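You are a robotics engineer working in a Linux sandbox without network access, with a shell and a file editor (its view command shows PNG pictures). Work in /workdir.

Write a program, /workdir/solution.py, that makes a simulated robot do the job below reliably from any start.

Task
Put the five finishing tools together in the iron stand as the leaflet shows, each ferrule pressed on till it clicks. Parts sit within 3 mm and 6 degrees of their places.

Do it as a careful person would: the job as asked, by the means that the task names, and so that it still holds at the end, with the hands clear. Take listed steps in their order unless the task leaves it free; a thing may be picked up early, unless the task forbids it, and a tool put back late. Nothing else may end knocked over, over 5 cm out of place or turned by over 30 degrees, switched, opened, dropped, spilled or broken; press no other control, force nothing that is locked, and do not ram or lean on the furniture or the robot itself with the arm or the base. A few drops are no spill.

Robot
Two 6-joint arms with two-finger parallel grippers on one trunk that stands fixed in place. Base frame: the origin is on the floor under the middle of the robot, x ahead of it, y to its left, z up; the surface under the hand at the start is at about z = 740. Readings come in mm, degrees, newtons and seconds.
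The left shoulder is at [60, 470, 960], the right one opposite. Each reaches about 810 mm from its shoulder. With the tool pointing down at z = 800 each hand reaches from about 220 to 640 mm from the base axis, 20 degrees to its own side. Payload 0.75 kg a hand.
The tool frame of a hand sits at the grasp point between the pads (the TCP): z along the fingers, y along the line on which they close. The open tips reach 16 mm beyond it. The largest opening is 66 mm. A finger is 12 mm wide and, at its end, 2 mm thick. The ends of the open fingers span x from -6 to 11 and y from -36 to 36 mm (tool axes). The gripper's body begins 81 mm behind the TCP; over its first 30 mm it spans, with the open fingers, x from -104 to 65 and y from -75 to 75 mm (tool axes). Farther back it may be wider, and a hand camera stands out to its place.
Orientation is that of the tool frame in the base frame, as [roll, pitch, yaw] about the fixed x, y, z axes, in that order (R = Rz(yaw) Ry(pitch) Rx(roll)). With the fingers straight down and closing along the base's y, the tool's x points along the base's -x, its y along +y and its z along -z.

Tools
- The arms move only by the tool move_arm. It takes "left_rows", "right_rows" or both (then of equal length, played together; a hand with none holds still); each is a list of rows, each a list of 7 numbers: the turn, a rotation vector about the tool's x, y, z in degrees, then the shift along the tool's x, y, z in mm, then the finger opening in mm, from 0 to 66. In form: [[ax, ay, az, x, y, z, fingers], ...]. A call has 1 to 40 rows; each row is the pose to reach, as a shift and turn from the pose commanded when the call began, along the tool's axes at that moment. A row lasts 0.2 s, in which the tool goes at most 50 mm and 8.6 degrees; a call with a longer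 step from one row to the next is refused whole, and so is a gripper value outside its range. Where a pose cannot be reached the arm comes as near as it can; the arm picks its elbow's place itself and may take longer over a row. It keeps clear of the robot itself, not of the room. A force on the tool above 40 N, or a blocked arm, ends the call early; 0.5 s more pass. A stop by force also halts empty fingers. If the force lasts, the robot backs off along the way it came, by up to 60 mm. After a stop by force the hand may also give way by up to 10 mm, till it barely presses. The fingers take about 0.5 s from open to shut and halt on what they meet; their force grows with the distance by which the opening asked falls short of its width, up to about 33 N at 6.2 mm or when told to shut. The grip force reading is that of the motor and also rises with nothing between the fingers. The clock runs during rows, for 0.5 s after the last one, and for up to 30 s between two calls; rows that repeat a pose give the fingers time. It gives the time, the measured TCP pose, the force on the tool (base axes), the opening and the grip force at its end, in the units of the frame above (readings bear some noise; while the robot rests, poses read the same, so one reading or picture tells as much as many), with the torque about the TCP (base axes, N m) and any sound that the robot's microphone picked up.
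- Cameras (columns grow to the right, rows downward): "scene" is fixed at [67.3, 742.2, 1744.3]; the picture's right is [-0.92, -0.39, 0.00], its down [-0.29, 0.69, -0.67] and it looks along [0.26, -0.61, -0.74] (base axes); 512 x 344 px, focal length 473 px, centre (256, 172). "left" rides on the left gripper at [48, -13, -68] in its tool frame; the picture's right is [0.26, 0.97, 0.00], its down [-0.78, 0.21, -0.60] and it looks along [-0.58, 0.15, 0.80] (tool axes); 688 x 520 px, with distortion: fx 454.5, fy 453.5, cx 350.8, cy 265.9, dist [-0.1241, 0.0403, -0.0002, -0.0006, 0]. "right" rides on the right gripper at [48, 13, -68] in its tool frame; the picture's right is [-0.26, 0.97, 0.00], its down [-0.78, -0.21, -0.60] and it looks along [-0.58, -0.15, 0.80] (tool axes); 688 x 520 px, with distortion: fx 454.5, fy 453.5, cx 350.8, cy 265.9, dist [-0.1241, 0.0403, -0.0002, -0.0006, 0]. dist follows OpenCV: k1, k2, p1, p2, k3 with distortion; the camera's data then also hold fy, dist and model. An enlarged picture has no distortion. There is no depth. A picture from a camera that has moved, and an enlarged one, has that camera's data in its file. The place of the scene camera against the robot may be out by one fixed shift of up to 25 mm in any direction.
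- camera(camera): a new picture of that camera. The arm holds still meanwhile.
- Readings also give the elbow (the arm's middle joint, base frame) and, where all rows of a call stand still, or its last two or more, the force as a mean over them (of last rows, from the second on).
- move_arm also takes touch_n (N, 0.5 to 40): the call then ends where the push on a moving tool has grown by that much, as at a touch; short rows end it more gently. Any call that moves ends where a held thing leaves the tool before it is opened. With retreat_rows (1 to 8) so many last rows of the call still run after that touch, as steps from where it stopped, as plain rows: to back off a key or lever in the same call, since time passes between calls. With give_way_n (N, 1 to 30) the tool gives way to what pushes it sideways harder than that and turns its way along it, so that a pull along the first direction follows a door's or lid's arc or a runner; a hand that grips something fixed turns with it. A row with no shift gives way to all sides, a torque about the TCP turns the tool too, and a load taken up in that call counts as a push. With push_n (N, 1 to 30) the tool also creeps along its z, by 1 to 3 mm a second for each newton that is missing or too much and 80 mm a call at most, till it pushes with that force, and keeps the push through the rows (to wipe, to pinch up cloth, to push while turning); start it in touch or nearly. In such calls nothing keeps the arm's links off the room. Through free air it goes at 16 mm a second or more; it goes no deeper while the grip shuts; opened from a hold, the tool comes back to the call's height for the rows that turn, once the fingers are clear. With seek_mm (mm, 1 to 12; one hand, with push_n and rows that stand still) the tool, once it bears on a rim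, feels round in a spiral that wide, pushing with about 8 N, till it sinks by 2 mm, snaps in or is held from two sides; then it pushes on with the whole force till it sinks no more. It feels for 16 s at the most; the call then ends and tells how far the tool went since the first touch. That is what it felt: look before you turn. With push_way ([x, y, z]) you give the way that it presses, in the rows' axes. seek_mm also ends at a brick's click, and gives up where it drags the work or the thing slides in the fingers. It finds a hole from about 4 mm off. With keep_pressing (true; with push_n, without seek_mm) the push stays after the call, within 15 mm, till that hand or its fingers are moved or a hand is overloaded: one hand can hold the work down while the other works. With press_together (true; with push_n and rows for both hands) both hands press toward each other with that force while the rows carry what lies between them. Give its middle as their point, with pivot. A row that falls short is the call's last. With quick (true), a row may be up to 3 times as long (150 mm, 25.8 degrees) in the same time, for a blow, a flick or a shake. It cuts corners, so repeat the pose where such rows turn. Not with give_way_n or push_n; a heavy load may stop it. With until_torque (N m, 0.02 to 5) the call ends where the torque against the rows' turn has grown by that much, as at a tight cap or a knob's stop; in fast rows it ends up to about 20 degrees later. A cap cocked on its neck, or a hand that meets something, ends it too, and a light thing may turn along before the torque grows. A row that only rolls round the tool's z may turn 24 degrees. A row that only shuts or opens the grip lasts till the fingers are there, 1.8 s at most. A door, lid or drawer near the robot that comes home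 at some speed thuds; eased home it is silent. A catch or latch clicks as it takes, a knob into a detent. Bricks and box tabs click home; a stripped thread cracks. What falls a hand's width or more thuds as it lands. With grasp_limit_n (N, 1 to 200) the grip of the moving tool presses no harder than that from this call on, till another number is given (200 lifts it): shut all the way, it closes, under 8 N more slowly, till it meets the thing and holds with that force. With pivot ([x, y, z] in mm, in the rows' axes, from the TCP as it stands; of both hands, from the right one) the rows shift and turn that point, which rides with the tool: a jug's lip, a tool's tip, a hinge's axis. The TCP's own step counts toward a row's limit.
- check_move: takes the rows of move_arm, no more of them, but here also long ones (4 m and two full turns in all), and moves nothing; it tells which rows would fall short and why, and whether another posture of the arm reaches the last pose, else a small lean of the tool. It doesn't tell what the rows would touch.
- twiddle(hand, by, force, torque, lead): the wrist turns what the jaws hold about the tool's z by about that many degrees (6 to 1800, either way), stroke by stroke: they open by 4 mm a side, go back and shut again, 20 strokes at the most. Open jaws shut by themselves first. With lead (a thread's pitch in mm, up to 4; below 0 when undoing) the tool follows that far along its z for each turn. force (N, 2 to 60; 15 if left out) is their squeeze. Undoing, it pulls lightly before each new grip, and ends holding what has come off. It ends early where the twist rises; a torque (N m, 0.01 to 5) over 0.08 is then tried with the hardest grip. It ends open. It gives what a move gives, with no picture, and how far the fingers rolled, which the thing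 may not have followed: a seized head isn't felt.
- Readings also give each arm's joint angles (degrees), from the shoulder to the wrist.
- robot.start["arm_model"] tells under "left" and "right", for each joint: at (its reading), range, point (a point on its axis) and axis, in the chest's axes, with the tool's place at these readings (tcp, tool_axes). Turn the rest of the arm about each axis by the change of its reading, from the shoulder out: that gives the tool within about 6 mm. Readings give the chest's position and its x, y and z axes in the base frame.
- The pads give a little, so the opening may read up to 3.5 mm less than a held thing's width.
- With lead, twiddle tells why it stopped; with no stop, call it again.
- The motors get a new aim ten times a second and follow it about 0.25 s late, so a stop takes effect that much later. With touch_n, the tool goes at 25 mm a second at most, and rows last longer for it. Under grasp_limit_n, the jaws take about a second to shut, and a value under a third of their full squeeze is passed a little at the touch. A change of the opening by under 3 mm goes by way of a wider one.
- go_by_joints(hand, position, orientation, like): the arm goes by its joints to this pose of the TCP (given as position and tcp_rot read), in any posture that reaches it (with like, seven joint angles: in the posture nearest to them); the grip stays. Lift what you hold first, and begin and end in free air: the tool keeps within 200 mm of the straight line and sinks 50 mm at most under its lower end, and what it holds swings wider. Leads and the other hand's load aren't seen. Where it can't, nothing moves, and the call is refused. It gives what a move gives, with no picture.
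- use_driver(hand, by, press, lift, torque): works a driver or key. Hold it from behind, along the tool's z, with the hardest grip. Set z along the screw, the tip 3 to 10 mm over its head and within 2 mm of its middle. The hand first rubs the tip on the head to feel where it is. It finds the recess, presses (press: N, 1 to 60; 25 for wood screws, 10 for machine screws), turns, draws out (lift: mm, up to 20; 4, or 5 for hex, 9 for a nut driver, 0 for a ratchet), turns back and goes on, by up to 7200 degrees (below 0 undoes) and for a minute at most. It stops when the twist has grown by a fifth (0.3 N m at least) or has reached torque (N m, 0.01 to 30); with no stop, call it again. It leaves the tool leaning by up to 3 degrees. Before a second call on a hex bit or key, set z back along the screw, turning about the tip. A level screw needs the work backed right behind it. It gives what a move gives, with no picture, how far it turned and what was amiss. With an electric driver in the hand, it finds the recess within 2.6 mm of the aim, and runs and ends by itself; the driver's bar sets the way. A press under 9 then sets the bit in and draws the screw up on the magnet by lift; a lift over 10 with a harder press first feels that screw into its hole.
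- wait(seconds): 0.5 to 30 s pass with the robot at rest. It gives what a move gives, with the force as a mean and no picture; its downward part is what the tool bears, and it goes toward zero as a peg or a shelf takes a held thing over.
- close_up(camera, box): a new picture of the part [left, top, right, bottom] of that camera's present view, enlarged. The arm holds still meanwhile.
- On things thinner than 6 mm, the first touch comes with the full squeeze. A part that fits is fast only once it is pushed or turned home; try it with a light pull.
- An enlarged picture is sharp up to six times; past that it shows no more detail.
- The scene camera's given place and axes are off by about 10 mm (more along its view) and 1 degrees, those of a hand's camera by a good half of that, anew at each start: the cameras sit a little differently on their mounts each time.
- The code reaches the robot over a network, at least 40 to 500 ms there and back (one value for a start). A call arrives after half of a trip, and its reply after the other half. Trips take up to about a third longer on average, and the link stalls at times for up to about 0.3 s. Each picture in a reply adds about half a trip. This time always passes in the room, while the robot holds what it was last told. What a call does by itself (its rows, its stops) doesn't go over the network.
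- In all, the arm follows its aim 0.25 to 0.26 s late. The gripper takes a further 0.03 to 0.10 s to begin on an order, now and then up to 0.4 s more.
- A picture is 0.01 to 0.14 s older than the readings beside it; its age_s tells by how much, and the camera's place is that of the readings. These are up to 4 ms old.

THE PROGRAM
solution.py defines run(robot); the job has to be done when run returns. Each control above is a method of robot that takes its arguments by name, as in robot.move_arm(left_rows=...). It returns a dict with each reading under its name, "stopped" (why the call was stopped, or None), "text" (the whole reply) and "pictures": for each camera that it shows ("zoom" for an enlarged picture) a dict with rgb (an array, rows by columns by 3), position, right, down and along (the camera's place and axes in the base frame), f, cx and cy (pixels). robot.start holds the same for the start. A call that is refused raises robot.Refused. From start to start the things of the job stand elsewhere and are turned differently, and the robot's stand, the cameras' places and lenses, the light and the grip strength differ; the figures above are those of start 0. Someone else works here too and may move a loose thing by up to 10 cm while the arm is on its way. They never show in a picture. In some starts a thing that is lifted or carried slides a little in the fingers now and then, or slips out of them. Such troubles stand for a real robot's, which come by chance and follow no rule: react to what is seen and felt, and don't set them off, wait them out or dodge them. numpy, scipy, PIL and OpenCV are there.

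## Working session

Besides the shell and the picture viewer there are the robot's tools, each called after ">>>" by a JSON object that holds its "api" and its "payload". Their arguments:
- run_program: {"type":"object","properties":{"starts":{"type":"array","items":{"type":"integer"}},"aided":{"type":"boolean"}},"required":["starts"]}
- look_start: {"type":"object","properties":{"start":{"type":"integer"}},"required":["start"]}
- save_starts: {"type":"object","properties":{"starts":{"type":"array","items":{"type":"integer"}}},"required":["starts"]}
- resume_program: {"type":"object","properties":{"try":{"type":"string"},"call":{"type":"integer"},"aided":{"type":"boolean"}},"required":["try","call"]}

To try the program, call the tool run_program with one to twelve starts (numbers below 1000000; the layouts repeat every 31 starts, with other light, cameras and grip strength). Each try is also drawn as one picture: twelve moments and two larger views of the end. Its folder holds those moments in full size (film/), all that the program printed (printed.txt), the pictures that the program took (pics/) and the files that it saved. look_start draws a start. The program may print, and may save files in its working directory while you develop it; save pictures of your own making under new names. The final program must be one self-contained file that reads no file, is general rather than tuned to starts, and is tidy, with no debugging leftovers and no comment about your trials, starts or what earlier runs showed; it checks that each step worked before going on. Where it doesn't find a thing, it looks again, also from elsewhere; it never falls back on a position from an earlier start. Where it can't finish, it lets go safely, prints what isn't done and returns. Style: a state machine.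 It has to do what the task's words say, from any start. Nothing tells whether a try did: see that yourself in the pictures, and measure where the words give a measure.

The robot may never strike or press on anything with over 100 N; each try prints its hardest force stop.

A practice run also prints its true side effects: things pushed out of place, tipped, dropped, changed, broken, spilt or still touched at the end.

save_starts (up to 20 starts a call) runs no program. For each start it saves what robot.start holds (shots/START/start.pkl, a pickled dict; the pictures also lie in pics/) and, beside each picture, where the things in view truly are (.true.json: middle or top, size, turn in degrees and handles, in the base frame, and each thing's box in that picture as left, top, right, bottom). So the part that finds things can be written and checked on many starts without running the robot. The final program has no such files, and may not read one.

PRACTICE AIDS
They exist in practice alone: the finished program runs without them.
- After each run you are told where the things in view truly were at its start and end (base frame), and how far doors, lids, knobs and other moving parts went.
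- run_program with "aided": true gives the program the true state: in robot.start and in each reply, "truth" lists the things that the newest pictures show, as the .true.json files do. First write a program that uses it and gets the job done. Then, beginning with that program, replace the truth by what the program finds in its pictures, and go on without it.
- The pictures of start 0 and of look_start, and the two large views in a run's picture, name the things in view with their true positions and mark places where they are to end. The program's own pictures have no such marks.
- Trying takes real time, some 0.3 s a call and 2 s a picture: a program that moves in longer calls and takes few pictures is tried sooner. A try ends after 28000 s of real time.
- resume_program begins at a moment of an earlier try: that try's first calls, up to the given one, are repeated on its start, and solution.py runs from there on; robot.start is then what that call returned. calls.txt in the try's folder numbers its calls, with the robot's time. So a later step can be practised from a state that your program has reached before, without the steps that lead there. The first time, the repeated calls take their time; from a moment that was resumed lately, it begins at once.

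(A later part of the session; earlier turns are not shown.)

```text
truly, parts that move: brown mailer left inner wall turns from 90 (shut) to 0 (open) degrees: -0 at the start, -0 to -0 on the way, -0 at the end; brown mailer left outer wall turns from 90 (shut) to 0 (open) degrees: -0 at the start, -0 to -0 on the way, -0 at the end; brown mailer left wall top turns from 90 (shut) to 0 (open) degrees: -0 at the start, -0 to -0 on the way, -0 at the end; brown mailer left back ear turns from 90 (shut) to 0 (open) degrees: 0 at the start, 0 to 0 on the way, 0 at the end; brown mailer left front ear turns from 90 (shut) to 0 (open) degrees: -0 at the start, -0 to -0 on the way, -0 at the end
[ -0.21 -14.39 104.36  -0.02  89.93  -0.32] 1.8
[  0.12 -14.19 104.11   0.11  90.19   0.30] 4.2
left 3 [-42.11  40.45  43.62  -6.17 101.11 -10.03] [-0.05 -0.01 -0.33 -0.21  0.05 -0.06] 9.0 None
left 3 [-15.71  27.17  68.86 -21.15  95.40 -21.78] [-0.05  0.04  0.03 -0.24 -0.21 -0.14] 13.4 None
left 3 [-10.15  24.19  71.55  -6.94  98.69 -25.86] [ 0.14  0.34 -0.59 -0.07  0.65  0.14] 16.9 None
left 3 [-12.01   5.26 101.05  -8.79  96.06 -21.14] [-0.06 -0.04 -0.03 -0.29  0.02 -0.08] 20.9 None
left 3 [-33.30  16.96  84.69 -15.84  96.46 -41.08] [ 0.04 -0.05  0.12 -0.34 -0.07 -0.02] 25.1 None
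left 3 [-43.04  25.03  72.32 -21.05  94.26 -21.05] [ 0.08  0.34 -0.66 -0.55  0.20  0.02] 29.1 None
left 3 [-63.86  40.28  43.93  -7.83  97.69 -36.68] [-0.10 -0.15  0.07 -0.05 -0.22  0.17] 33.0 None
left 3 [-47.37  37.10  53.42 -12.94  79.98 -25.86] [-0.07  0.10  0.04 -0.17 -0.12 -0.05] 37.0 None
left 3 [-37.14  39.65  52.54 -10.59  66.11 -53.36] [ 0.03 -0.16 -0.63  0.21  0.01 -0.34] 41.1 None
left 3 [-28.33  31.79  62.61  -6.18  70.78 -57.31] [-0.07  0.12  0.19 -0.10  0.02  0.02] 44.9 None
left 3 [-14.47  21.20  79.86  -6.38  64.12 -56.90] [ 0.17  0.11  0.06 -0.12 -0.22  0.20] 48.8 None
left 3 [  0.00 -15.00 105.00   0.00  90.00   0.00] [ 0.20 -0.41  0.34  0.09 -0.15  0.28] 53.5 None
right 3 [ 49.49  39.19  46.94  -7.62  96.41 -31.76] [ 0.02  0.32 -1.14 -0.28  0.58  0.08] 58.5 None
right 3 [ 44.74  32.03  60.63 -21.47  98.17 -64.04] [ 0.06  0.41 -0.66 -0.43  0.58  0.04] 62.6 None
right 3 [ 57.30  12.73  90.89 -14.10  95.87 -35.60] [-0.04  0.05 -0.09 -0.20 -0.27 -0.09] 66.5 None
right 3 [ 69.96  28.83  66.00 -21.31  96.27 -62.93] [-0.07  0.06 -0.28 -0.38  0.24  0.13] 70.6 None
right 3 [ 68.47  41.64  42.52  -7.65  98.35 -32.07] [ 0.15 -0.32  0.28 -0.24  0.03  0.18] 74.7 None
right 3 [ 46.16  41.31  49.53  20.64  76.57  20.16] [ 0.04  0.20  0.55  0.28 -0.61 -0.24] 80.0 None
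right 3 [ 40.87  44.72  48.39  16.09  58.72  48.73] [ 0.16  0.13 -0.61  0.02 -0.67  0.18] 84.2 None
right 3 [ 34.81  34.02  62.44  10.86  61.86  52.81] [ 0.13  0.11 -0.00 -0.15  0.26  0.20] 88.0 None
right 3 [ 27.01  30.21  65.31   6.13  69.63  57.52] [-0.01  0.08 -0.10  0.07  0.07 -0.22] 91.8 None
right 3 [  0.00 -15.00 105.00   0.00  90.00   0.00] [ 0.29 -0.30  0.23  0.00 -0.19  0.12] 97.1 None

start 7: the program ran to its end; ended at 94 s after 44 calls; force stops 0; side effects: none; picture: runs/017_start7/film.png
truly, at the start (base frame, mm): iron tool stand middle [510.0, 30.0, 757.0], turned -90.0 degrees; red handle middle [573.0, 51.0, 785.0], turned 13.0 degrees; star head middle [437.0, -13.0, 749.0], turned -32.0 degrees; yellow handle middle [423.0, 55.0, 785.0], turned -66.0 degrees; ring head middle [281.0, 75.0, 748.0], turned -143.0 degrees; green handle middle [422.0, 264.0, 785.0], turned 164.0 degrees; bar head middle [293.0, -132.0, 750.0], turned -171.0 degrees; blue handle middle [454.0, 135.0, 785.0], turned -172.0 degrees; cross head middle [353.0, -56.0, 748.0], turned -81.0 degrees; white handle middle [318.0, 236.0, 785.0], turned 111.0 degrees; triangle head middle [519.0, -242.0, 750.0], turned -48.0 degrees; ferrule middle [534.0, 245.0, 747.0], turned -146.0 degrees; ferrule middle [297.0, -164.0, 747.0], turned 108.0 degrees; ferrule middle [558.0, 188.0, 747.0], turned -151.0 degrees; ferrule middle [332.0, 90.0, 747.0], turned -115.0 degrees; ferrule middle [582.0, 143.0, 747.0], turned -82.0 degrees
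truly, at the end (base frame, mm): iron tool stand middle [510.0, 30.0, 757.0], turned -90.0 degrees; star head middle [437.0, -13.0, 749.0], turned -32.0 degrees; bar head middle [293.0, -132.0, 750.0], turned -171.0 degrees; cross head middle [353.0, -56.0, 748.0], turned -81.0 degrees; triangle head middle [519.0, -242.0, 750.0], turned -48.0 degrees; ferrule middle [297.0, -164.0, 747.0], turned 108.0 degrees; red wedge middle [435.0, 445.0, 751.0], turned -90.0 degrees; banded wax cake middle [445.0, -460.0, 748.0], turned -94.0 degrees; letter m type middle [435.0, 370.0, 752.0], turned -90.0 degrees; brown mailer left inner wall middle [285.0, -569.0, 741.0], turned to -0.0 degrees (shut 90.0, open 0.0); brown mailer left wall top middle [285.0, -600.0, 741.0], turned to -0.0 degrees (shut 90.0, open 0.0); letter b type middle [500.0, 445.0, 752.0], turned 0.0 degrees; brown mailer left outer wall middle [285.0, -632.0, 741.0], turned to -0.0 degrees (shut 90.0, open 0.0); brown mailer left back ear middle [364.0, -643.0, 741.0], turned to 0.0 degrees (shut 90.0, open 0.0); wooden spacer middle [500.0, 355.0, 750.0], turned -90.0 degrees; iron chase middle [495.0, 600.0, 749.0], turned -90.0 degrees
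truly, parts that move: brown mailer left inner wall turns from 90 (shut) to 0 (open) degrees: -0 at the start, -0 to -0 on the way, -0 at the end; brown mailer left wall top turns from 90 (shut) to 0 (open) degrees: -0 at the start, -0 to -0 on the way, -0 at the end; brown mailer left outer wall turns from 90 (shut) to 0 (open) degrees: -0 at the start, -0 to -0 on the way, -0 at the end; brown mailer left back ear turns from 90 (shut) to 0 (open) degrees: 0 at the start, 0 to 0 on the way, 0 at the end
[ -0.14 -14.28 104.33   0.18  90.09  -0.31] 1.8
[  0.19 -14.43 104.38  -0.10  90.19   0.32] 4.1
left 3 [-42.03  40.29  43.88  -6.16 101.01  -9.95] [ 0.08 -0.34  0.03 -0.34 -0.03  0.13] 8.8 None
left 3 [-15.64  27.03  69.07 -21.13  95.35 -21.68] [ 0.16  0.16  0.17 -0.46 -0.32  0.27] 13.1 None
left 3 [-10.08  24.06  71.72  -6.92  98.66 -25.79] [-0.09  0.22  0.08 -0.17 -0.05  0.09] 16.5 None
left 3 [-11.92   5.15 101.14  -8.76  96.09 -21.06] [ 0.02 -0.05  0.26 -0.04 -0.30  0.14] 20.3 None
left 3 [-33.25  16.81  84.86 -15.82  96.45 -41.02] [-0.03  0.29 -0.84 -0.26  0.55 -0.28] 24.2 None
left 3 [-46.15  37.09  51.79 -22.03 101.00 -67.20] [-0.05 -0.32 -0.05 -0.37  0.17 -0.01] 28.1 None
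left 3 [-63.81  40.03  44.36  -7.82  97.52 -36.61] [-0.06 -0.02 -0.54 -0.06 -0.11 -0.08] 32.2 None
left 3 [-47.31  36.92  53.76 -12.96  79.84 -25.76] [ 0.41  0.93 -1.36 -0.35  0.73  0.26] 36.1 None
left 3 [-37.13  39.42  52.99 -10.62  65.89 -53.30] [ 0.14 -0.11  0.04  0.02  0.03  0.19] 40.1 None
left 3 [-28.32  31.59  62.97  -6.19  70.62 -57.27] [ 0.22  0.11  0.41 -0.02 -0.24  0.37] 43.6 None
left 3 [-14.46  21.04  80.13  -6.39  64.01 -56.88] [ 0.15  0.21 -0.12 -0.21 -0.04 -0.13] 47.4 None
left 3 [  0.00 -15.00 105.00   0.00  90.00   0.00] [ 0.48 -0.22  0.00 -0.01  0.41  0.40] 52.0 None
right 3 [ 49.49  38.89  47.57  -7.61  96.09 -31.71] [ 0.17 -0.11 -0.49 -0.29  0.29  0.03] 57.0 None
right 3 [ 44.68  31.82  61.02 -21.48  97.99 -64.03] [-0.13  0.05 -0.13 -0.33  0.41 -0.17] 60.7 None
right 3 [ 51.26  19.87  80.38 -16.13  97.58 -82.34] [ 0.12 -0.02  0.07 -0.26 -0.07 -0.05] 64.3 None
right 3 [ 69.90  28.64  66.35 -21.32  96.10 -62.93] [ 0.21  0.40 -0.84 -0.68  0.18  0.04] 68.2 None
right 3 [ 68.47  41.30  43.22  -7.65  97.99 -32.02] [-0.10  0.19 -0.72 -0.18  0.62 -0.28] 72.1 None
right 3 [ 46.26  41.20  49.79  20.63  76.40  20.19] [-0.13  0.00  0.13  0.37  0.42  0.12] 77.3 None
right 3 [ 40.97  44.77  48.33  16.04  58.70  48.85] [ 0.01 -0.09 -0.45  0.08 -0.13  0.17] 81.3 None
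right 3 [ 34.91  34.06  62.41  10.82  61.83  52.92] [-0.12  0.06  0.28  0.17  0.14 -0.11] 84.9 None
right 3 [ 27.12  30.26  65.30   6.10  69.58  57.63] [-0.28  0.29 -0.20 -0.02  0.19 -0.21] 88.5 None
right 3 [  0.00 -15.00 105.00   0.00  90.00   0.00] [ 0.35  0.04 -0.35 -0.27  0.24  0.41] 93.8 None

start 9: the program ran to its end; ended at 76 s after 44 calls; force stops 0; side effects: none; picture: runs/017_start9/film.png
truly, at the start (base frame, mm): iron tool stand middle [510.0, 30.0, 757.0], turned -90.0 degrees; red handle middle [560.0, 185.0, 785.0], turned -78.0 degrees; star head middle [433.0, -50.0, 749.0], turned 21.0 degrees; yellow handle middle [454.0, 212.0, 785.0], turned 75.0 degrees; ring head middle [527.0, -266.0, 748.0], turned 41.0 degrees; green handle middle [513.0, 239.0, 785.0], turned -95.0 degrees; bar head middle [414.0, 31.0, 746.0], turned -174.0 degrees; blue handle middle [413.0, 292.0, 785.0], turned -2.0 degrees; cross head middle [576.0, -23.0, 748.0], turned 136.0 degrees; white handle middle [357.0, 186.0, 785.0], turned 4.0 degrees; triangle head middle [372.0, -61.0, 750.0], turned -72.0 degrees; ferrule middle [272.0, 147.0, 747.0], turned -9.0 degrees; ferrule middle [404.0, 112.0, 747.0], turned 64.0 degrees; ferrule middle [578.0, 61.0, 747.0], turned 103.0 degrees; ferrule middle [635.0, -270.0, 747.0], turned 143.0 degrees; ferrule middle [366.0, 29.0, 747.0], turned -106.0 degrees
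truly, at the end (base frame, mm): iron tool stand middle [510.0, 30.0, 757.0], turned -90.0 degrees; red handle middle [560.0, 185.0, 785.0], turned -78.0 degrees; star head middle [433.0, -50.0, 749.0], turned 21.0 degrees; yellow handle middle [454.0, 212.0, 785.0], turned 75.0 degrees; ring head middle [527.0, -266.0, 748.0], turned 41.0 degrees; bar head middle [414.0, 31.0, 746.0], turned -174.0 degrees; cross head middle [576.0, -23.0, 748.0], turned 136.0 degrees; white handle middle [357.0, 186.0, 785.0], turned 4.0 degrees; triangle head middle [372.0, -61.0, 750.0], turned -72.0 degrees; ferrule middle [272.0, 147.0, 747.0], turned -9.0 degrees; ferrule middle [404.0, 112.0, 747.0], turned 64.0 degrees; ferrule middle [578.0, 61.0, 747.0], turned 103.0 degrees; ferrule middle [366.0, 29.0, 747.0], turned -106.0 degrees; red wedge middle [435.0, 445.0, 751.0], turned -90.0 degrees; banded wax cake middle [445.0, -460.0, 748.0], turned -94.0 degrees; brown mailer left inner wall middle [285.0, -569.0, 741.0], turned to -0.0 degrees (shut 90.0, open 0.0)
truly, parts that move: brown mailer left inner wall turns from 90 (shut) to 0 (open) degrees: -0 at the start, -0 to -0 on the way, -0 at the end
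[ -0.19 -14.31 104.11   0.01  90.41  -0.20] 1.6
[  0.34 -14.49 104.45   0.13  90.00   0.21] 3.5
left 3 [-42.33  38.76  47.20  -6.15  99.20 -10.06] [-0.04  0.10 -0.62 -0.24  0.49  0.05] 7.9 None
left 3 [-16.15  26.22  70.69 -21.20  94.41 -21.86] [ 0.10  0.31 -0.37 -0.31  0.26  0.05] 11.2 None
left 3 [  0.91  26.54  69.98 -21.62  93.98 -64.14] [-0.11 -0.03 -0.63 -0.57 -0.04 -0.06] 14.9 None
left 3 [ -5.84   2.27 105.13 -15.41  91.19 -38.56] [-0.07 -0.09 -0.21 -0.18 -0.06  0.06] 17.9 None
left 3 [-29.14  11.40  93.00 -21.20  87.35 -59.45] [-0.11  0.29 -0.40 -0.43 -0.17 -0.26] 21.0 None
left 3 [-46.78  36.89  52.45 -22.09 100.34 -67.62] [ 0.04 -0.18 -0.04 -0.71 -0.03  0.01] 24.1 None
left 3 [-58.12  45.71  34.77 -15.53 104.56 -33.28] [-0.05  0.18 -0.74 -0.25  0.29  0.08] 27.4 None
left 3 [-47.79  36.26  55.54 -12.93  78.64 -25.98] [-0.08  0.50 -0.57 -0.05  0.25 -0.13] 30.0 None
left 3 [-37.69  39.55  53.32 -10.43  65.34 -53.81] [ 0.13  0.14 -0.73 -0.24  0.24  0.22] 33.1 None
left 3 [-28.89  31.70  63.41  -6.05  70.02 -57.81] [ 0.13  0.17 -0.01 -0.02  0.09  0.02] 35.8 None
left 3 [-15.09  21.21  80.50  -6.24  63.41 -57.50] [ 0.08 -0.04  0.16 -0.36 -0.04  0.39] 38.7 None
left 3 [  0.00 -15.00 105.00   0.00  90.00   0.00] [-0.09 -0.19  0.02 -0.01  0.10 -0.12] 42.4 None
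right 3 [ 48.96  38.97  47.53  -7.64  95.97 -32.24] [-0.09  0.33 -1.11 -0.35  0.64 -0.06] 46.9 None
right 3 [ 44.21  32.50  59.91 -21.58  98.21 -64.64] [ 0.04  0.17 -0.02 -0.48  0.13  0.04] 49.8 None
right 3 [ 56.60  12.67  91.06 -14.33  95.61 -36.24] [ 0.00  0.32 -0.48 -0.17  0.08 -0.26] 52.7 None
right 3 [ 69.41  29.26  65.36 -21.42  96.27 -63.52] [ 0.04  0.26 -0.48 -0.64  0.40  0.03] 55.8 None
right 3 [ 67.94  41.39  43.18  -7.67  97.88 -32.54] [ 0.05 -0.13 -0.20 -0.22  0.21 -0.37] 58.8 None
right 3 [ 46.01  40.27  52.04  20.80  75.26  19.47] [ 0.07 -0.11 -0.13  0.30  0.05 -0.06] 63.1 None
right 3 [ 40.96  43.76  50.86  16.31  57.24  48.33] [ 0.08 -0.08 -0.57  0.21 -0.44 -0.21] 66.2 None
right 3 [ 37.25  50.12  30.11   5.86  84.88  58.79] [-0.04  0.15 -0.79  0.33  0.41 -0.18] 68.7 None
right 3 [32.79 37.42 53.44 -2.71 73.37 90.10] [ 0.18  0.09  0.25 -0.30 -0.38  0.10] 71.7 None
right 3 [  0.00 -15.00 105.00   0.00  90.00   0.00] [ 0.19 -0.13 -0.30  0.19  0.30  0.10] 76.2 None

start 11: the program ran to its end; ended at 78 s after 44 calls; force stops 0; side effects: none; picture: runs/017_start11/film.png
truly, at the start (base frame, mm): iron tool stand middle [513.0, 241.0, 757.0], turned 175.0 degrees; red handle middle [601.0, 308.0, 785.0], turned 103.0 degrees; star head middle [561.0, -186.0, 749.0], turned -102.0 degrees; yellow handle middle [382.0, 163.0, 785.0], turned 112.0 degrees; ring head middle [544.0, -134.0, 748.0], turned 85.0 degrees; green handle middle [522.0, 178.0, 785.0], turned -179.0 degrees; bar head middle [395.0, -48.0, 746.0], turned 1.0 degrees; blue handle middle [379.0, 375.0, 785.0], turned -142.0 degrees; cross head middle [421.0, -161.0, 748.0], turned -169.0 degrees; white handle middle [453.0, 370.0, 785.0], turned 163.0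 degrees; triangle head middle [506.0, 34.0, 750.0], turned -23.0 degrees; ferrule middle [592.0, 168.0, 747.0], turned -95.0 degrees; ferrule middle [548.0, 133.0, 747.0], turned 75.0 degrees; ferrule middle [502.0, 307.0, 747.0], turned 89.0 degrees; ferrule middle [597.0, 105.0, 747.0], turned -119.0 degrees; ferrule middle [500.0, 128.0, 747.0], turned -165.0 degrees
truly, at the end (base frame, mm): iron tool stand middle [513.0, 241.0, 757.0], turned 175.0 degrees; red handle middle [601.0, 308.0, 785.0], turned 103.0 degrees; star head middle [561.0, -186.0, 749.0], turned -102.0 degrees; yellow handle middle [382.0, 163.0, 785.0], turned 112.0 degrees; ring head middle [544.0, -134.0, 748.0], turned 85.0 degrees; green handle middle [522.0, 178.0, 785.0], turned -179.0 degrees; bar head middle [395.0, -48.0, 746.0], turned 1.0 degrees; blue handle middle [379.0, 375.0, 785.0], turned -142.0 degrees; cross head middle [421.0, -161.0, 748.0], turned -169.0 degrees; white handle middle [453.0, 370.0, 785.0], turned 163.0 degrees; triangle head middle [506.0, 34.0, 750.0], turned -23.0 degrees; ferrule middle [592.0, 168.0, 747.0], turned -95.0 degrees; ferrule middle [548.0, 133.0, 747.0], turned 75.0 degrees; ferrule middle [502.0, 307.0, 747.0], turned 89.0 degrees; ferrule middle [597.0, 105.0, 747.0], turned -119.0 degrees; ferrule middle [500.0, 128.0, 747.0], turned -165.0 degrees
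[ -0.28 -14.37 104.18   0.00  89.95  -0.42] 1.3
[  0.25 -14.35 104.20   0.08  90.32   0.21] 3.2
left 3 [-42.49  39.70  45.35  -6.18 100.10 -10.32] [-0.10 -0.11 -0.33 -0.21  0.12 -0.19] 7.6 None
left 3 [-16.22  26.89  69.45 -21.23  94.91 -22.14] [-0.07  0.18 -0.26 -0.27 -0.01  0.03] 11.0 None
left 3 [  4.53  16.45  85.74 -20.84  89.98 -18.64] [-0.04  0.16 -0.12 -0.25 -0.18  0.05] 14.0 None
left 3 [-12.63   5.02 101.64  -9.02  95.63 -21.68] [-0.05 -0.05 -0.07  0.03 -0.03 -0.24] 17.1 None
left 3 [-33.88  16.96  84.96 -16.00  96.05 -41.55] [-0.10 -0.06 -0.08 -0.09  0.04 -0.35] 20.3 None
left 3 [-43.56  24.77  72.89 -21.15  93.78 -21.42] [ 0.03  0.03 -0.11 -0.38 -0.30  0.01] 23.3 None
left 3 [-62.60  39.47  45.76  -6.18  99.92 -10.30] [-0.06 -0.13 -0.12  0.10  0.10 -0.01] 26.5 None
left 3 [-47.83  37.02  53.89 -12.88  79.50 -26.23] [-0.03  0.42 -0.40 -0.20  0.15 -0.09] 29.7 None
left 3 [-37.57  40.22  51.75 -10.41  66.25 -53.86] [-0.05  0.12 -0.77  0.20  0.15 -0.04] 32.9 None
left 3 [-28.76  32.29  62.08  -6.06  70.76 -57.76] [ 0.04  0.27 -0.21 -0.14  0.23 -0.14] 35.7 None
left 3 [-14.94  21.66  79.47  -6.25  64.00 -57.41] [ 0.12  0.44 -0.54  0.14  0.23  0.19] 38.7 None
left 3 [  0.00 -15.00 105.00   0.00  90.00   0.00] [-0.19 -0.14  0.00  0.30 -0.04 -0.22] 42.5 None
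right 3 [ 49.10  39.51  46.25  -7.64  96.72 -32.19] [-0.03 -0.08 -0.05 -0.45  0.06  0.01] 47.2 None
right 3 [ 44.46  32.72  59.34 -21.56  98.63 -64.53] [-0.11  0.24 -0.24 -0.45  0.29 -0.36] 50.2 None
right 3 [ 56.82  12.97  90.44 -14.27  95.97 -36.11] [ 0.06 -0.04  0.03 -0.13 -0.10  0.03] 53.6 None
right 3 [ 69.67  29.46  64.84 -21.39  96.66 -63.40] [ 0.11 -0.14  0.01 -0.40  0.26  0.12] 56.9 None
right 3 [ 68.08  42.01  41.73  -7.68  98.72 -32.51] [-0.02 -0.23 -0.08 -0.03  0.04  0.02] 60.1 None
right 3 [ 45.88  40.64  51.01  20.77  75.92  19.59] [-0.08  0.21 -0.00  0.43  0.05  0.02] 64.4 None
right 3 [ 40.76  43.80  50.43  16.34  57.66  48.24] [-0.06 -0.10 -0.65  0.16  0.12  0.06] 67.7 None
right 3 [ 34.70  33.25  64.02  10.99  61.08  52.51] [-0.04 -0.05  0.36  0.31 -0.10 -0.09] 70.4 None
right 3 [ 26.91  29.41  66.82   6.19  68.94  57.33] [-0.14  0.03  0.17  0.31 -0.03 -0.32] 73.2 None
right 3 [  0.00 -15.00 105.00   0.00  90.00   0.00] [-0.09 -0.11  0.10  0.01  0.01  0.00] 77.6 None

start 17: the program ran to its end; ended at 91 s after 44 calls; force stops 0; side effects: none; picture: runs/017_start17/film.png
truly, at the start (base frame, mm): iron tool stand middle [611.0, 62.0, 757.0], turned 82.0 degrees; red handle middle [666.0, 406.0, 785.0], turned -125.0 degrees; star head middle [490.0, -51.0, 749.0], turned -105.0 degrees; yellow handle middle [334.0, 244.0, 785.0], turned -57.0 degrees; ring head middle [470.0, -199.0, 748.0], turned 36.0 degrees; green handle middle [537.0, 200.0, 785.0], turned 109.0 degrees; bar head middle [323.0, -98.0, 746.0], turned -123.0 degrees; blue handle middle [586.0, 246.0, 785.0], turned 152.0 degrees; cross head middle [377.0, 5.0, 748.0], turned 157.0 degrees; white handle middle [530.0, 264.0, 785.0], turned -21.0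 degrees; triangle head middle [523.0, 51.0, 750.0], turned -39.0 degrees; ferrule middle [576.0, 349.0, 747.0], turned 61.0 degrees; ferrule middle [425.0, 95.0, 747.0], turned -105.0 degrees; ferrule middle [680.0, -213.0, 747.0], turned -147.0 degrees; ferrule middle [493.0, 121.0, 747.0], turned 150.0 degrees; ferrule middle [529.0, 309.0, 747.0], turned 84.0 degrees
truly, at the end (base frame, mm): iron tool stand middle [611.0, 62.0, 757.0], turned 82.0 degrees; red handle middle [666.0, 406.0, 785.0], turned -125.0 degrees; star head middle [490.0, -51.0, 749.0], turned -105.0 degrees; yellow handle middle [334.0, 244.0, 785.0], turned -57.0 degrees; ring head middle [470.0, -199.0, 748.0], turned 36.0 degrees; green handle middle [537.0, 200.0, 785.0], turned 109.0 degrees; bar head middle [323.0, -98.0, 746.0], turned -123.0 degrees; blue handle middle [586.0, 246.0, 785.0], turned 152.0 degrees; cross head middle [377.0, 5.0, 748.0], turned 157.0 degrees; white handle middle [530.0, 264.0, 785.0], turned -21.0 degrees; triangle head middle [523.0, 51.0, 750.0], turned -39.0 degrees; ferrule middle [576.0, 349.0, 747.0], turned 61.0 degrees; ferrule middle [425.0, 95.0, 747.0], turned -105.0 degrees; ferrule middle [680.0, -213.0, 747.0], turned -147.0 degrees; ferrule middle [493.0, 121.0, 747.0], turned 150.0 degrees; ferrule middle [529.0, 309.0, 747.0], turned 84.0 degrees
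[ -0.32 -14.36 104.25   0.09  90.31  -0.30] 1.7
[  0.13 -14.55 104.39   0.02  90.14   0.11] 3.8
left 3 [-42.37  40.12  44.40  -6.18 100.63 -10.25] [ 0.10 -0.04 -0.28 -0.21  0.08 -0.06] 8.5 None
left 3 [-16.04  27.10  69.03 -21.21  95.18 -22.05] [-0.11 -0.02  0.01 -0.27 -0.02 -0.15] 12.4 None
left 3 [  1.30  27.17  68.86 -21.56  94.58 -63.96] [-0.11 -0.18  0.51 -0.63 -0.30  0.17] 16.8 None
left 3 [ -5.55   2.95 104.17 -15.32  91.53 -38.36] [ 0.05 -0.06  0.17 -0.37 -0.20  0.25] 20.5 None
left 3 [-28.69  11.93  92.15 -21.10  87.81 -59.16] [ 0.09  0.16 -0.24 -0.68 -0.12 -0.05] 24.2 None
left 3 [-46.42  37.71  50.89 -22.09 101.15 -67.56] [-0.06 -0.25  0.06 -0.48 -0.03 -0.24] 28.0 None
left 3 [-64.13  40.37  43.95  -7.83  97.53 -36.94] [ 0.21  0.23 -0.75 -0.17  0.17 -0.15] 32.0 None
left 3 [-47.66  37.17  53.45 -12.90  79.82 -26.13] [-0.12  0.25 -0.16 -0.39  0.06  0.11] 35.5 None
left 3 [-37.39  40.11  51.80 -10.47  66.34 -53.68] [ 0.11  0.08 -0.64 -0.03 -0.07 -0.13] 39.2 None
left 3 [-28.58  32.19  62.07  -6.11  70.89 -57.58] [ 0.06  0.10  0.21 -0.19 -0.11  0.09] 42.5 None
left 3 [-14.74  21.55  79.46  -6.30  64.14 -57.21] [ 0.04  0.26 -0.07  0.00 -0.07  0.11] 46.1 None
left 3 [  0.00 -15.00 105.00   0.00  90.00   0.00] [-0.04 -0.10  0.02  0.07  0.20 -0.11] 50.5 None
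right 3 [ 49.29  39.75  45.86  -7.63  96.90 -32.03] [ 0.20  0.56 -1.37 -0.25  0.68  0.03] 55.3 None
right 3 [ 44.67  32.64  59.58 -21.51  98.55 -64.28] [ 0.03  0.15 -0.16 -0.58  0.46 -0.11] 58.8 None
right 3 [ 57.07  13.08  90.38 -14.18  95.97 -35.87] [ 0.11  0.16 -0.19 -0.31 -0.11 -0.12] 62.4 None
right 3 [ 69.88  29.39  65.05 -21.34  96.60 -63.15] [ 0.10 -0.09 -0.11 -0.45  0.03  0.25] 66.2 None
right 3 [ 68.27  42.28  41.28  -7.67  98.93 -32.35] [-0.15  0.12 -0.78  0.19  0.66 -0.13] 70.0 None
right 3 [ 45.91  41.16  49.94  20.71  76.42  19.82] [-0.07  0.01  0.23  0.69 -0.14 -0.20] 75.0 None
right 3 [ 40.69  44.26  49.43  16.29  58.20  48.33] [-0.02 -0.03 -0.53  0.20 -0.12 -0.32] 78.7 None
right 3 [ 34.61  33.62  63.26  10.98  61.48  52.50] [-0.04  0.15 -0.06  0.01  0.43  0.21] 82.1 None
right 3 [ 26.82  29.78  66.10   6.20  69.29  57.28] [-0.10  0.15 -0.02 -0.01  0.39  0.01] 85.5 None
right 3 [  0.00 -15.00 105.00   0.00  90.00   0.00] [-0.01 -0.09 -0.12 -0.10  0.16  0.10] 90.4 None

start 18: the program ran to its end; ended at 76 s after 44 calls; force stops 0; side effects: none; picture: runs/017_start18/film.png
truly, at the start (base frame, mm): iron tool stand middle [510.0, 30.0, 757.0], turned -90.0 degrees; red handle middle [410.0, 243.0, 785.0], turned 114.0 degrees; star head middle [579.0, -252.0, 749.0], turned -111.0 degrees; yellow handle middle [436.0, 134.0, 785.0], turned -98.0 degrees; ring head middle [370.0, 142.0, 748.0], turned -5.0 degrees; green handle middle [617.0, 293.0, 785.0], turned -173.0 degrees; bar head middle [666.0, -214.0, 746.0], turned -170.0 degrees; blue handle middle [486.0, 204.0, 785.0], turned -102.0 degrees; cross head middle [326.0, -80.0, 748.0], turned -70.0 degrees; white handle middle [376.0, 26.0, 785.0], turned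 -103.0 degrees; triangle head middle [561.0, -48.0, 750.0], turned -179.0 degrees; ferrule middle [428.0, 324.0, 747.0], turned -123.0 degrees; ferrule middle [305.0, 28.0, 747.0], turned 154.0 degrees; ferrule middle [410.0, -44.0, 747.0], turned -5.0 degrees; ferrule middle [503.0, -274.0, 747.0], turned 97.0 degrees; ferrule middle [290.0, 150.0, 747.0], turned -5.0 degrees
truly, at the end (base frame, mm): iron tool stand middle [510.0, 30.0, 757.0], turned -90.0 degrees; red handle middle [410.0, 243.0, 785.0], turned 114.0 degrees; star head middle [579.0, -252.0, 749.0], turned -111.0 degrees; yellow handle middle [436.0, 134.0, 785.0], turned -98.0 degrees; ring head middle [370.0, 142.0, 748.0], turned -5.0 degrees; green handle middle [617.0, 293.0, 785.0], turned -173.0 degrees; blue handle middle [486.0, 204.0, 785.0], turned -102.0 degrees; cross head middle [326.0, -80.0, 748.0], turned -70.0 degrees; white handle middle [376.0, 26.0, 785.0], turned -103.0 degrees; ferrule middle [428.0, 324.0, 747.0], turned -123.0 degrees; ferrule middle [305.0, 28.0, 747.0], turned 154.0 degrees; ferrule middle [410.0, -44.0, 747.0], turned -5.0 degrees; ferrule middle [503.0, -274.0, 747.0], turned 97.0 degrees; ferrule middle [290.0, 150.0, 747.0], turned -5.0 degrees; red wedge middle [435.0, 445.0, 751.0], turned -90.0 degrees; banded wax cake middle [445.0, -460.0, 748.0], turned -94.0 degrees
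[ -0.43 -14.52 104.51   0.08  90.02  -0.61] 1.8
[  0.31 -14.42 104.47   0.01  89.79   0.30] 3.6
left 3 [-42.23  40.58  43.43  -6.18 101.16 -10.17] [ 0.06  0.16 -0.80 -0.29  0.54  0.05] 8.1 None
left 3 [-15.84  27.31  68.63 -21.17  95.42 -21.93] [-0.13  0.20 -0.24 -0.40 -0.04 -0.19] 11.4 None
left 3 [-10.27  24.34  71.38  -6.97  98.69 -25.99] [ 0.08  0.37 -0.41 -0.13  0.29  0.17] 14.0 None
left 3 [-12.18   5.38 100.97  -8.86  95.99 -21.30] [-0.33 -0.10 -0.09 -0.46  0.12 -0.22] 17.0 None
left 3 [-33.41  17.14  84.49 -15.87  96.44 -41.18] [-0.20  0.03 -0.15 -0.42  0.13 -0.13] 19.9 None
left 3 [-43.18  25.17  72.11 -21.08  94.27 -21.20] [-0.06  0.10 -0.41 -0.64 -0.17  0.17] 22.9 None
left 3 [-63.95  40.58  43.43  -7.83  97.87 -36.80] [ 0.08 -0.03 -0.33 -0.16  0.29  0.31] 25.9 None
left 3 [-47.48  37.33  53.02 -12.92  80.13 -26.00] [-0.14  0.42 -0.32 -0.08  0.03 -0.31] 28.9 None
left 3 [-37.19  39.99  51.90 -10.55  66.40 -53.48] [ 0.03 -0.09 -0.28 -0.14 -0.57  0.37] 32.0 None
left 3 [-28.38  32.08  62.11  -6.16  70.98 -57.38] [ 0.09  0.07  0.20 -0.04 -0.00  0.17] 34.8 None
left 3 [-14.52  21.44  79.48  -6.36  64.25 -56.98] [ 0.02  0.16 -0.06 -0.23  0.06  0.17] 37.7 None
left 3 [  0.00 -15.00 105.00   0.00  90.00   0.00] [-0.30 -0.04 -0.05  0.20 -0.01 -0.60] 41.5 None
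right 3 [ 49.45  39.44  46.50  -7.62  96.59 -31.83] [ 0.07 -0.04 -0.41 -0.27  0.29 -0.17] 46.1 None
right 3 [ 44.75  32.24  60.32 -21.48  98.26 -64.07] [-0.08  0.44 -0.43 -0.52  0.44  0.09] 49.1 None
right 3 [ 57.25  12.89  90.72 -14.12  95.87 -35.65] [ 0.02 -0.01 -0.02 -0.18 -0.17 -0.34] 52.3 None
right 3 [ 69.96  29.03  65.72 -21.32  96.35 -62.96] [ 0.05 -0.11  0.12 -0.46  0.07  0.17] 55.5 None
right 3 [ 68.42  41.93  42.01  -7.66  98.57 -32.14] [-0.13  0.26 -1.04  0.07  0.79 -0.04] 58.6 None
right 3 [ 46.08  41.37  49.48  20.66  76.59  20.07] [ 0.00  0.20  0.29  0.35 -0.52 -0.15] 63.0 None
right 3 [ 40.79  44.67  48.56  16.15  58.62  48.60] [-0.01  0.06 -0.55  0.03 -0.03  0.11] 66.2 None
right 3 [ 34.72  33.96  62.60  10.91  61.78  52.69] [-0.09  0.13  0.08  0.10  0.11 -0.18] 68.9 None
right 3 [ 26.92  30.14  65.48   6.16  69.54  57.42] [-0.16  0.29 -0.12 -0.07  0.31 -0.01] 71.8 None
right 3 [  0.00 -15.00 105.00   0.00  90.00   0.00] [-0.20 -0.01 -0.17 -0.00  0.01 -0.00] 76.3 None

start 19: the program ran to its end; ended at 76 s after 44 calls; force stops 0; side effects: none; picture: runs/017_start19/film.png
truly, at the start (base frame, mm): iron tool stand middle [526.0, 75.0, 757.0], turned -76.0 degrees; red handle middle [615.0, 41.0, 785.0], turned -152.0 degrees; star head middle [341.0, 74.0, 749.0], turned 59.0 degrees; yellow handle middle [648.0, 332.0, 785.0], turned -53.0 degrees; ring head middle [434.0, -28.0, 748.0], turned 9.0 degrees; green handle middle [314.0, 327.0, 785.0], turned 124.0 degrees; bar head middle [630.0, 143.0, 746.0], turned -83.0 degrees; blue handle middle [397.0, 262.0, 785.0], turned 178.0 degrees; cross head middle [524.0, -168.0, 748.0], turned 43.0 degrees; white handle middle [302.0, 175.0, 785.0], turned 164.0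 degrees; triangle head middle [617.0, -24.0, 750.0], turned -165.0 degrees; ferrule middle [439.0, 286.0, 747.0], turned 168.0 degrees; ferrule middle [421.0, 209.0, 747.0], turned -131.0 degrees; ferrule middle [531.0, 280.0, 747.0], turned 47.0 degrees; ferrule middle [623.0, -188.0, 747.0], turned -84.0 degrees; ferrule middle [312.0, -118.0, 747.0], turned -4.0 degrees
truly, at the end (base frame, mm): iron tool stand middle [526.0, 75.0, 757.0], turned -76.0 degrees; red handle middle [615.0, 41.0, 785.0], turned -152.0 degrees; star head middle [341.0, 74.0, 749.0], turned 59.0 degrees; yellow handle middle [648.0, 332.0, 785.0], turned -53.0 degrees; ring head middle [434.0, -28.0, 748.0], turned 9.0 degrees; green handle middle [314.0, 327.0, 785.0], turned 124.0 degrees; bar head middle [630.0, 143.0, 746.0], turned -83.0 degrees; blue handle middle [397.0, 262.0, 785.0], turned 178.0 degrees; cross head middle [524.0, -168.0, 748.0], turned 43.0 degrees; white handle middle [302.0, 175.0, 785.0], turned 164.0 degrees; triangle head middle [617.0, -24.0, 750.0], turned -165.0 degrees; ferrule middle [439.0, 286.0, 747.0], turned 168.0 degrees; ferrule middle [421.0, 209.0, 747.0], turned -131.0 degrees; ferrule middle [531.0, 280.0, 747.0], turned 47.0 degrees; ferrule middle [623.0, -188.0, 747.0], turned -84.0 degrees; ferrule middle [312.0, -118.0, 747.0], turned -4.0 degrees
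truly, parts that move: brown mailer left inner wall turns from 90 (shut) to 0 (open) degrees: -0 at the start, -0 to -0 on the way, -0 at the end
[ -0.22 -14.27 104.11   0.09  90.36  -0.30] 1.1
[  0.09 -14.43 104.29   0.10  90.00  -0.00] 3.0
left 3 [-42.01  39.19  46.22  -6.13  99.79  -9.79] [ 0.10  0.11 -0.50 -0.39  0.32 -0.12] 7.3 None
left 3 [-40.78  27.93  67.56  21.34  95.56  62.94] [-0.02  0.06 -0.03  0.44 -0.04  0.15] 11.3 None
left 3 [-22.98  17.31  84.27  20.94  90.39  59.41] [-0.02  0.14 -0.00  0.35 -0.04 -0.01] 14.2 None
left 3 [-31.43  -3.13 111.47  13.03  91.95  31.75] [-0.20 -0.14  0.05  0.14  0.24 -0.06] 17.1 None
left 3 [-54.74  10.43  94.21  14.14  94.84  35.53] [ 0.15  0.01 -0.04  0.24  0.12  0.25] 19.9 None
left 3 [-68.63  25.76  71.11  21.25  94.37  62.21] [ 0.11  0.04 -0.21  0.44 -0.17 -0.00] 22.9 None
left 3 [-62.87  40.76  43.31   6.25 101.02  51.04] [-0.04 -0.04 -0.42  0.13  0.26  0.24] 25.6 None
left 3 [-47.46  40.45  47.10   2.99  85.03  58.22] [-0.15 -0.08  0.44  0.10 -0.34  0.19] 28.4 None
left 3 [-37.37  39.08  54.09 -10.58  65.11 -53.41] [-0.07  0.05  0.24 -0.30 -0.01  0.00] 33.9 None
left 3 [-28.57  31.27  63.98  -6.15  69.91 -57.46] [-0.14 -0.23  0.69  0.04 -0.24  0.05] 36.5 None
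left 3 [-14.73  20.83  80.93  -6.34  63.40 -57.11] [-0.01  0.21 -0.07 -0.24 -0.15  0.29] 39.4 None
left 3 [  0.00 -15.00 105.00   0.00  90.00   0.00] [-0.11 -0.21 -0.02  0.08  0.08  0.18] 43.0 None
right 3 [ 49.31  38.54  48.39  -7.61  95.59 -31.83] [ 0.09  0.19 -0.78 -0.28  0.48  0.04] 47.6 None
right 3 [ 44.44  31.78  61.19 -21.51  97.77 -64.21] [-0.09  0.19  0.01 -0.50  0.19 -0.27] 50.4 None
right 3 [ 57.03  12.36  91.55 -14.19  95.52 -35.79] [-0.11  0.01  0.01 -0.08 -0.09  0.00] 53.5 None
right 3 [ 69.64  28.60  66.52 -21.36  95.89 -63.12] [ 0.10  0.02 -0.34 -0.61  0.28  0.23] 56.5 None
right 3 [ 68.29  40.91  44.15  -7.65  97.44 -32.13] [ 0.06 -0.18 -0.13 -0.12  0.16 -0.07] 59.5 None
right 3 [ 46.30  40.77  50.88  20.68  75.77  20.00] [ 0.01 -0.06  0.11  0.22 -0.16 -0.20] 63.8 None
right 3 [ 41.10  44.54  49.07  16.06  58.16  48.82] [-0.09  0.08 -0.65  0.35 -0.05 -0.21] 66.8 None
right 3 [ 35.04  33.87  63.06  10.81  61.35  52.97] [-0.06  0.12  0.19  0.08  0.09  0.03] 69.5 None
right 3 [ 27.25  30.03  65.99   6.09  69.11  57.72] [ 0.02  0.20  0.16 -0.19  0.21  0.09] 72.2 None
right 3 [  0.00 -15.00 105.00   0.00  90.00   0.00] [-0.04 -0.12  0.15 -0.22 -0.12 -0.19] 76.4 None

start 23: the program ran to its end; ended at 91 s after 44 calls; force stops 0; side effects: none; picture: runs/017_start23/film.png
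truly, at the start (base frame, mm): iron tool stand middle [341.0, -84.0, 757.0], turned 173.0 degrees; red handle middle [447.0, 237.0, 785.0], turned 124.0 degrees; star head middle [412.0, 131.0, 749.0], turned -2.0 degrees; yellow handle middle [580.0, -42.0, 785.0], turned -9.0 degrees; ring head middle [546.0, 34.0, 748.0], turned 69.0 degrees; green handle middle [626.0, 321.0, 785.0], turned 61.0 degrees; bar head middle [518.0, -47.0, 746.0], turned -107.0 degrees; blue handle middle [535.0, 288.0, 785.0], turned 124.0 degrees; cross head middle [554.0, -264.0, 748.0], turned -74.0 degrees; white handle middle [487.0, 107.0, 785.0], turned -143.0 degrees; triangle head middle [355.0, -237.0, 750.0], turned 132.0 degrees; ferrule middle [510.0, 186.0, 747.0], turned -67.0 degrees; ferrule middle [537.0, 118.0, 747.0], turned 171.0 degrees; ferrule middle [351.0, 116.0, 747.0], turned 74.0 degrees; ferrule middle [313.0, 76.0, 747.0], turned 96.0 degrees; ferrule middle [554.0, 165.0, 747.0], turned 33.0 degrees
truly, at the end (base frame, mm): iron tool stand middle [341.0, -84.0, 757.0], turned 173.0 degrees; red handle middle [447.0, 237.0, 785.0], turned 124.0 degrees; star head middle [412.0, 131.0, 749.0], turned -2.0 degrees; yellow handle middle [580.0, -42.0, 785.0], turned -9.0 degrees; ring head middle [546.0, 34.0, 748.0], turned 69.0 degrees; green handle middle [626.0, 321.0, 785.0], turned 61.0 degrees; bar head middle [518.0, -47.0, 746.0], turned -107.0 degrees; blue handle middle [535.0, 288.0, 785.0], turned 124.0 degrees; white handle middle [487.0, 107.0, 785.0], turned -143.0 degrees; triangle head middle [355.0, -237.0, 750.0], turned 132.0 degrees; ferrule middle [510.0, 186.0, 747.0], turned -67.0 degrees; ferrule middle [351.0, 116.0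, 747.0], turned 74.0 degrees; ferrule middle [313.0, 76.0, 747.0], turned 96.0 degrees; red wedge middle [435.0, 445.0, 751.0], turned -90.0 degrees; banded wax cake middle [445.0, -460.0, 748.0], turned -94.0 degrees; letter m type middle [435.0, 370.0, 752.0], turned -90.0 degrees
[ -0.30 -14.39 104.40  -0.00  89.97  -0.20] 1.9
[  0.21 -14.33 104.27   0.01  90.21   0.10] 4.2
left 3 [-42.42  40.21  44.23  -6.19 100.71 -10.31] [-0.03 -0.34  0.08 -0.23  0.10 -0.00] 8.9 None
left 3 [-16.08  27.17  68.88 -21.22  95.23 -22.11] [ 0.03 -0.22  0.54 -0.56 -0.36  0.11] 13.0 None
left 3 [  4.69  16.69  85.28 -20.81  90.25 -18.58] [-0.07  0.30 -0.17 -0.07 -0.05  0.07] 16.6 None
left 3 [-12.48   5.26 101.21  -8.97  95.82 -21.56] [-0.04 -0.07  0.07 -0.13  0.27 -0.23] 20.2 None
left 3 [-33.69  17.14  84.58 -15.95  96.29 -41.42] [ 0.06 -0.09 -0.04 -0.56  0.15 -0.09] 24.0 None
left 3 [-43.42  25.04  72.35 -21.12  94.09 -21.38] [-0.05 -0.22 -0.04 -0.37 -0.19 -0.11] 27.7 None
left 3 [-62.53  39.98  44.65  -6.18 100.52 -10.29] [-0.05  0.06 -0.48  0.09  0.32  0.08] 31.5 None
left 3 [-47.70  37.27  53.24 -12.89  79.92 -26.19] [ 0.03  0.40 -0.58 -0.30  0.45 -0.11] 35.3 None
left 3 [-37.40  40.23  51.53 -10.46  66.48 -53.72] [-0.04  0.15 -0.86  0.04  0.19 -0.19] 39.2 None
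left 3 [-28.59  32.30  61.85  -6.10  71.00 -57.60] [ 0.00  0.14  0.25 -0.09 -0.23  0.10] 42.7 None
left 3 [-14.75  21.64  79.29  -6.29  64.22 -57.23] [ 0.07  0.16 -0.10  0.18  0.06  0.22] 46.3 None
left 3 [  0.00 -15.00 105.00   0.00  90.00   0.00] [ 0.14 -0.20  0.18  0.13 -0.11  0.31] 50.7 None
right 3 [ 49.31  39.73  45.85  -7.63  96.93 -32.01] [ 0.01 -0.10 -0.12 -0.26  0.16  0.12] 55.5 None
right 3 [ 44.69  32.61  59.59 -21.51  98.58 -64.26] [ 0.15  0.10 -0.01 -0.68  0.30  0.17] 59.1 None
right 3 [ 57.10  13.07  90.36 -14.18  96.01 -35.85] [ 0.19  0.06 -0.15 -0.20  0.19 -0.33] 62.8 None
right 3 [ 69.90  29.37  65.06 -21.34  96.62 -63.14] [ 0.09  0.31 -0.78 -0.76  0.37  0.03] 66.6 None
right 3 [ 68.29  42.26  41.26  -7.67  98.96 -32.34] [-0.01  0.45 -1.50 -0.22  1.00 -0.35] 70.4 None
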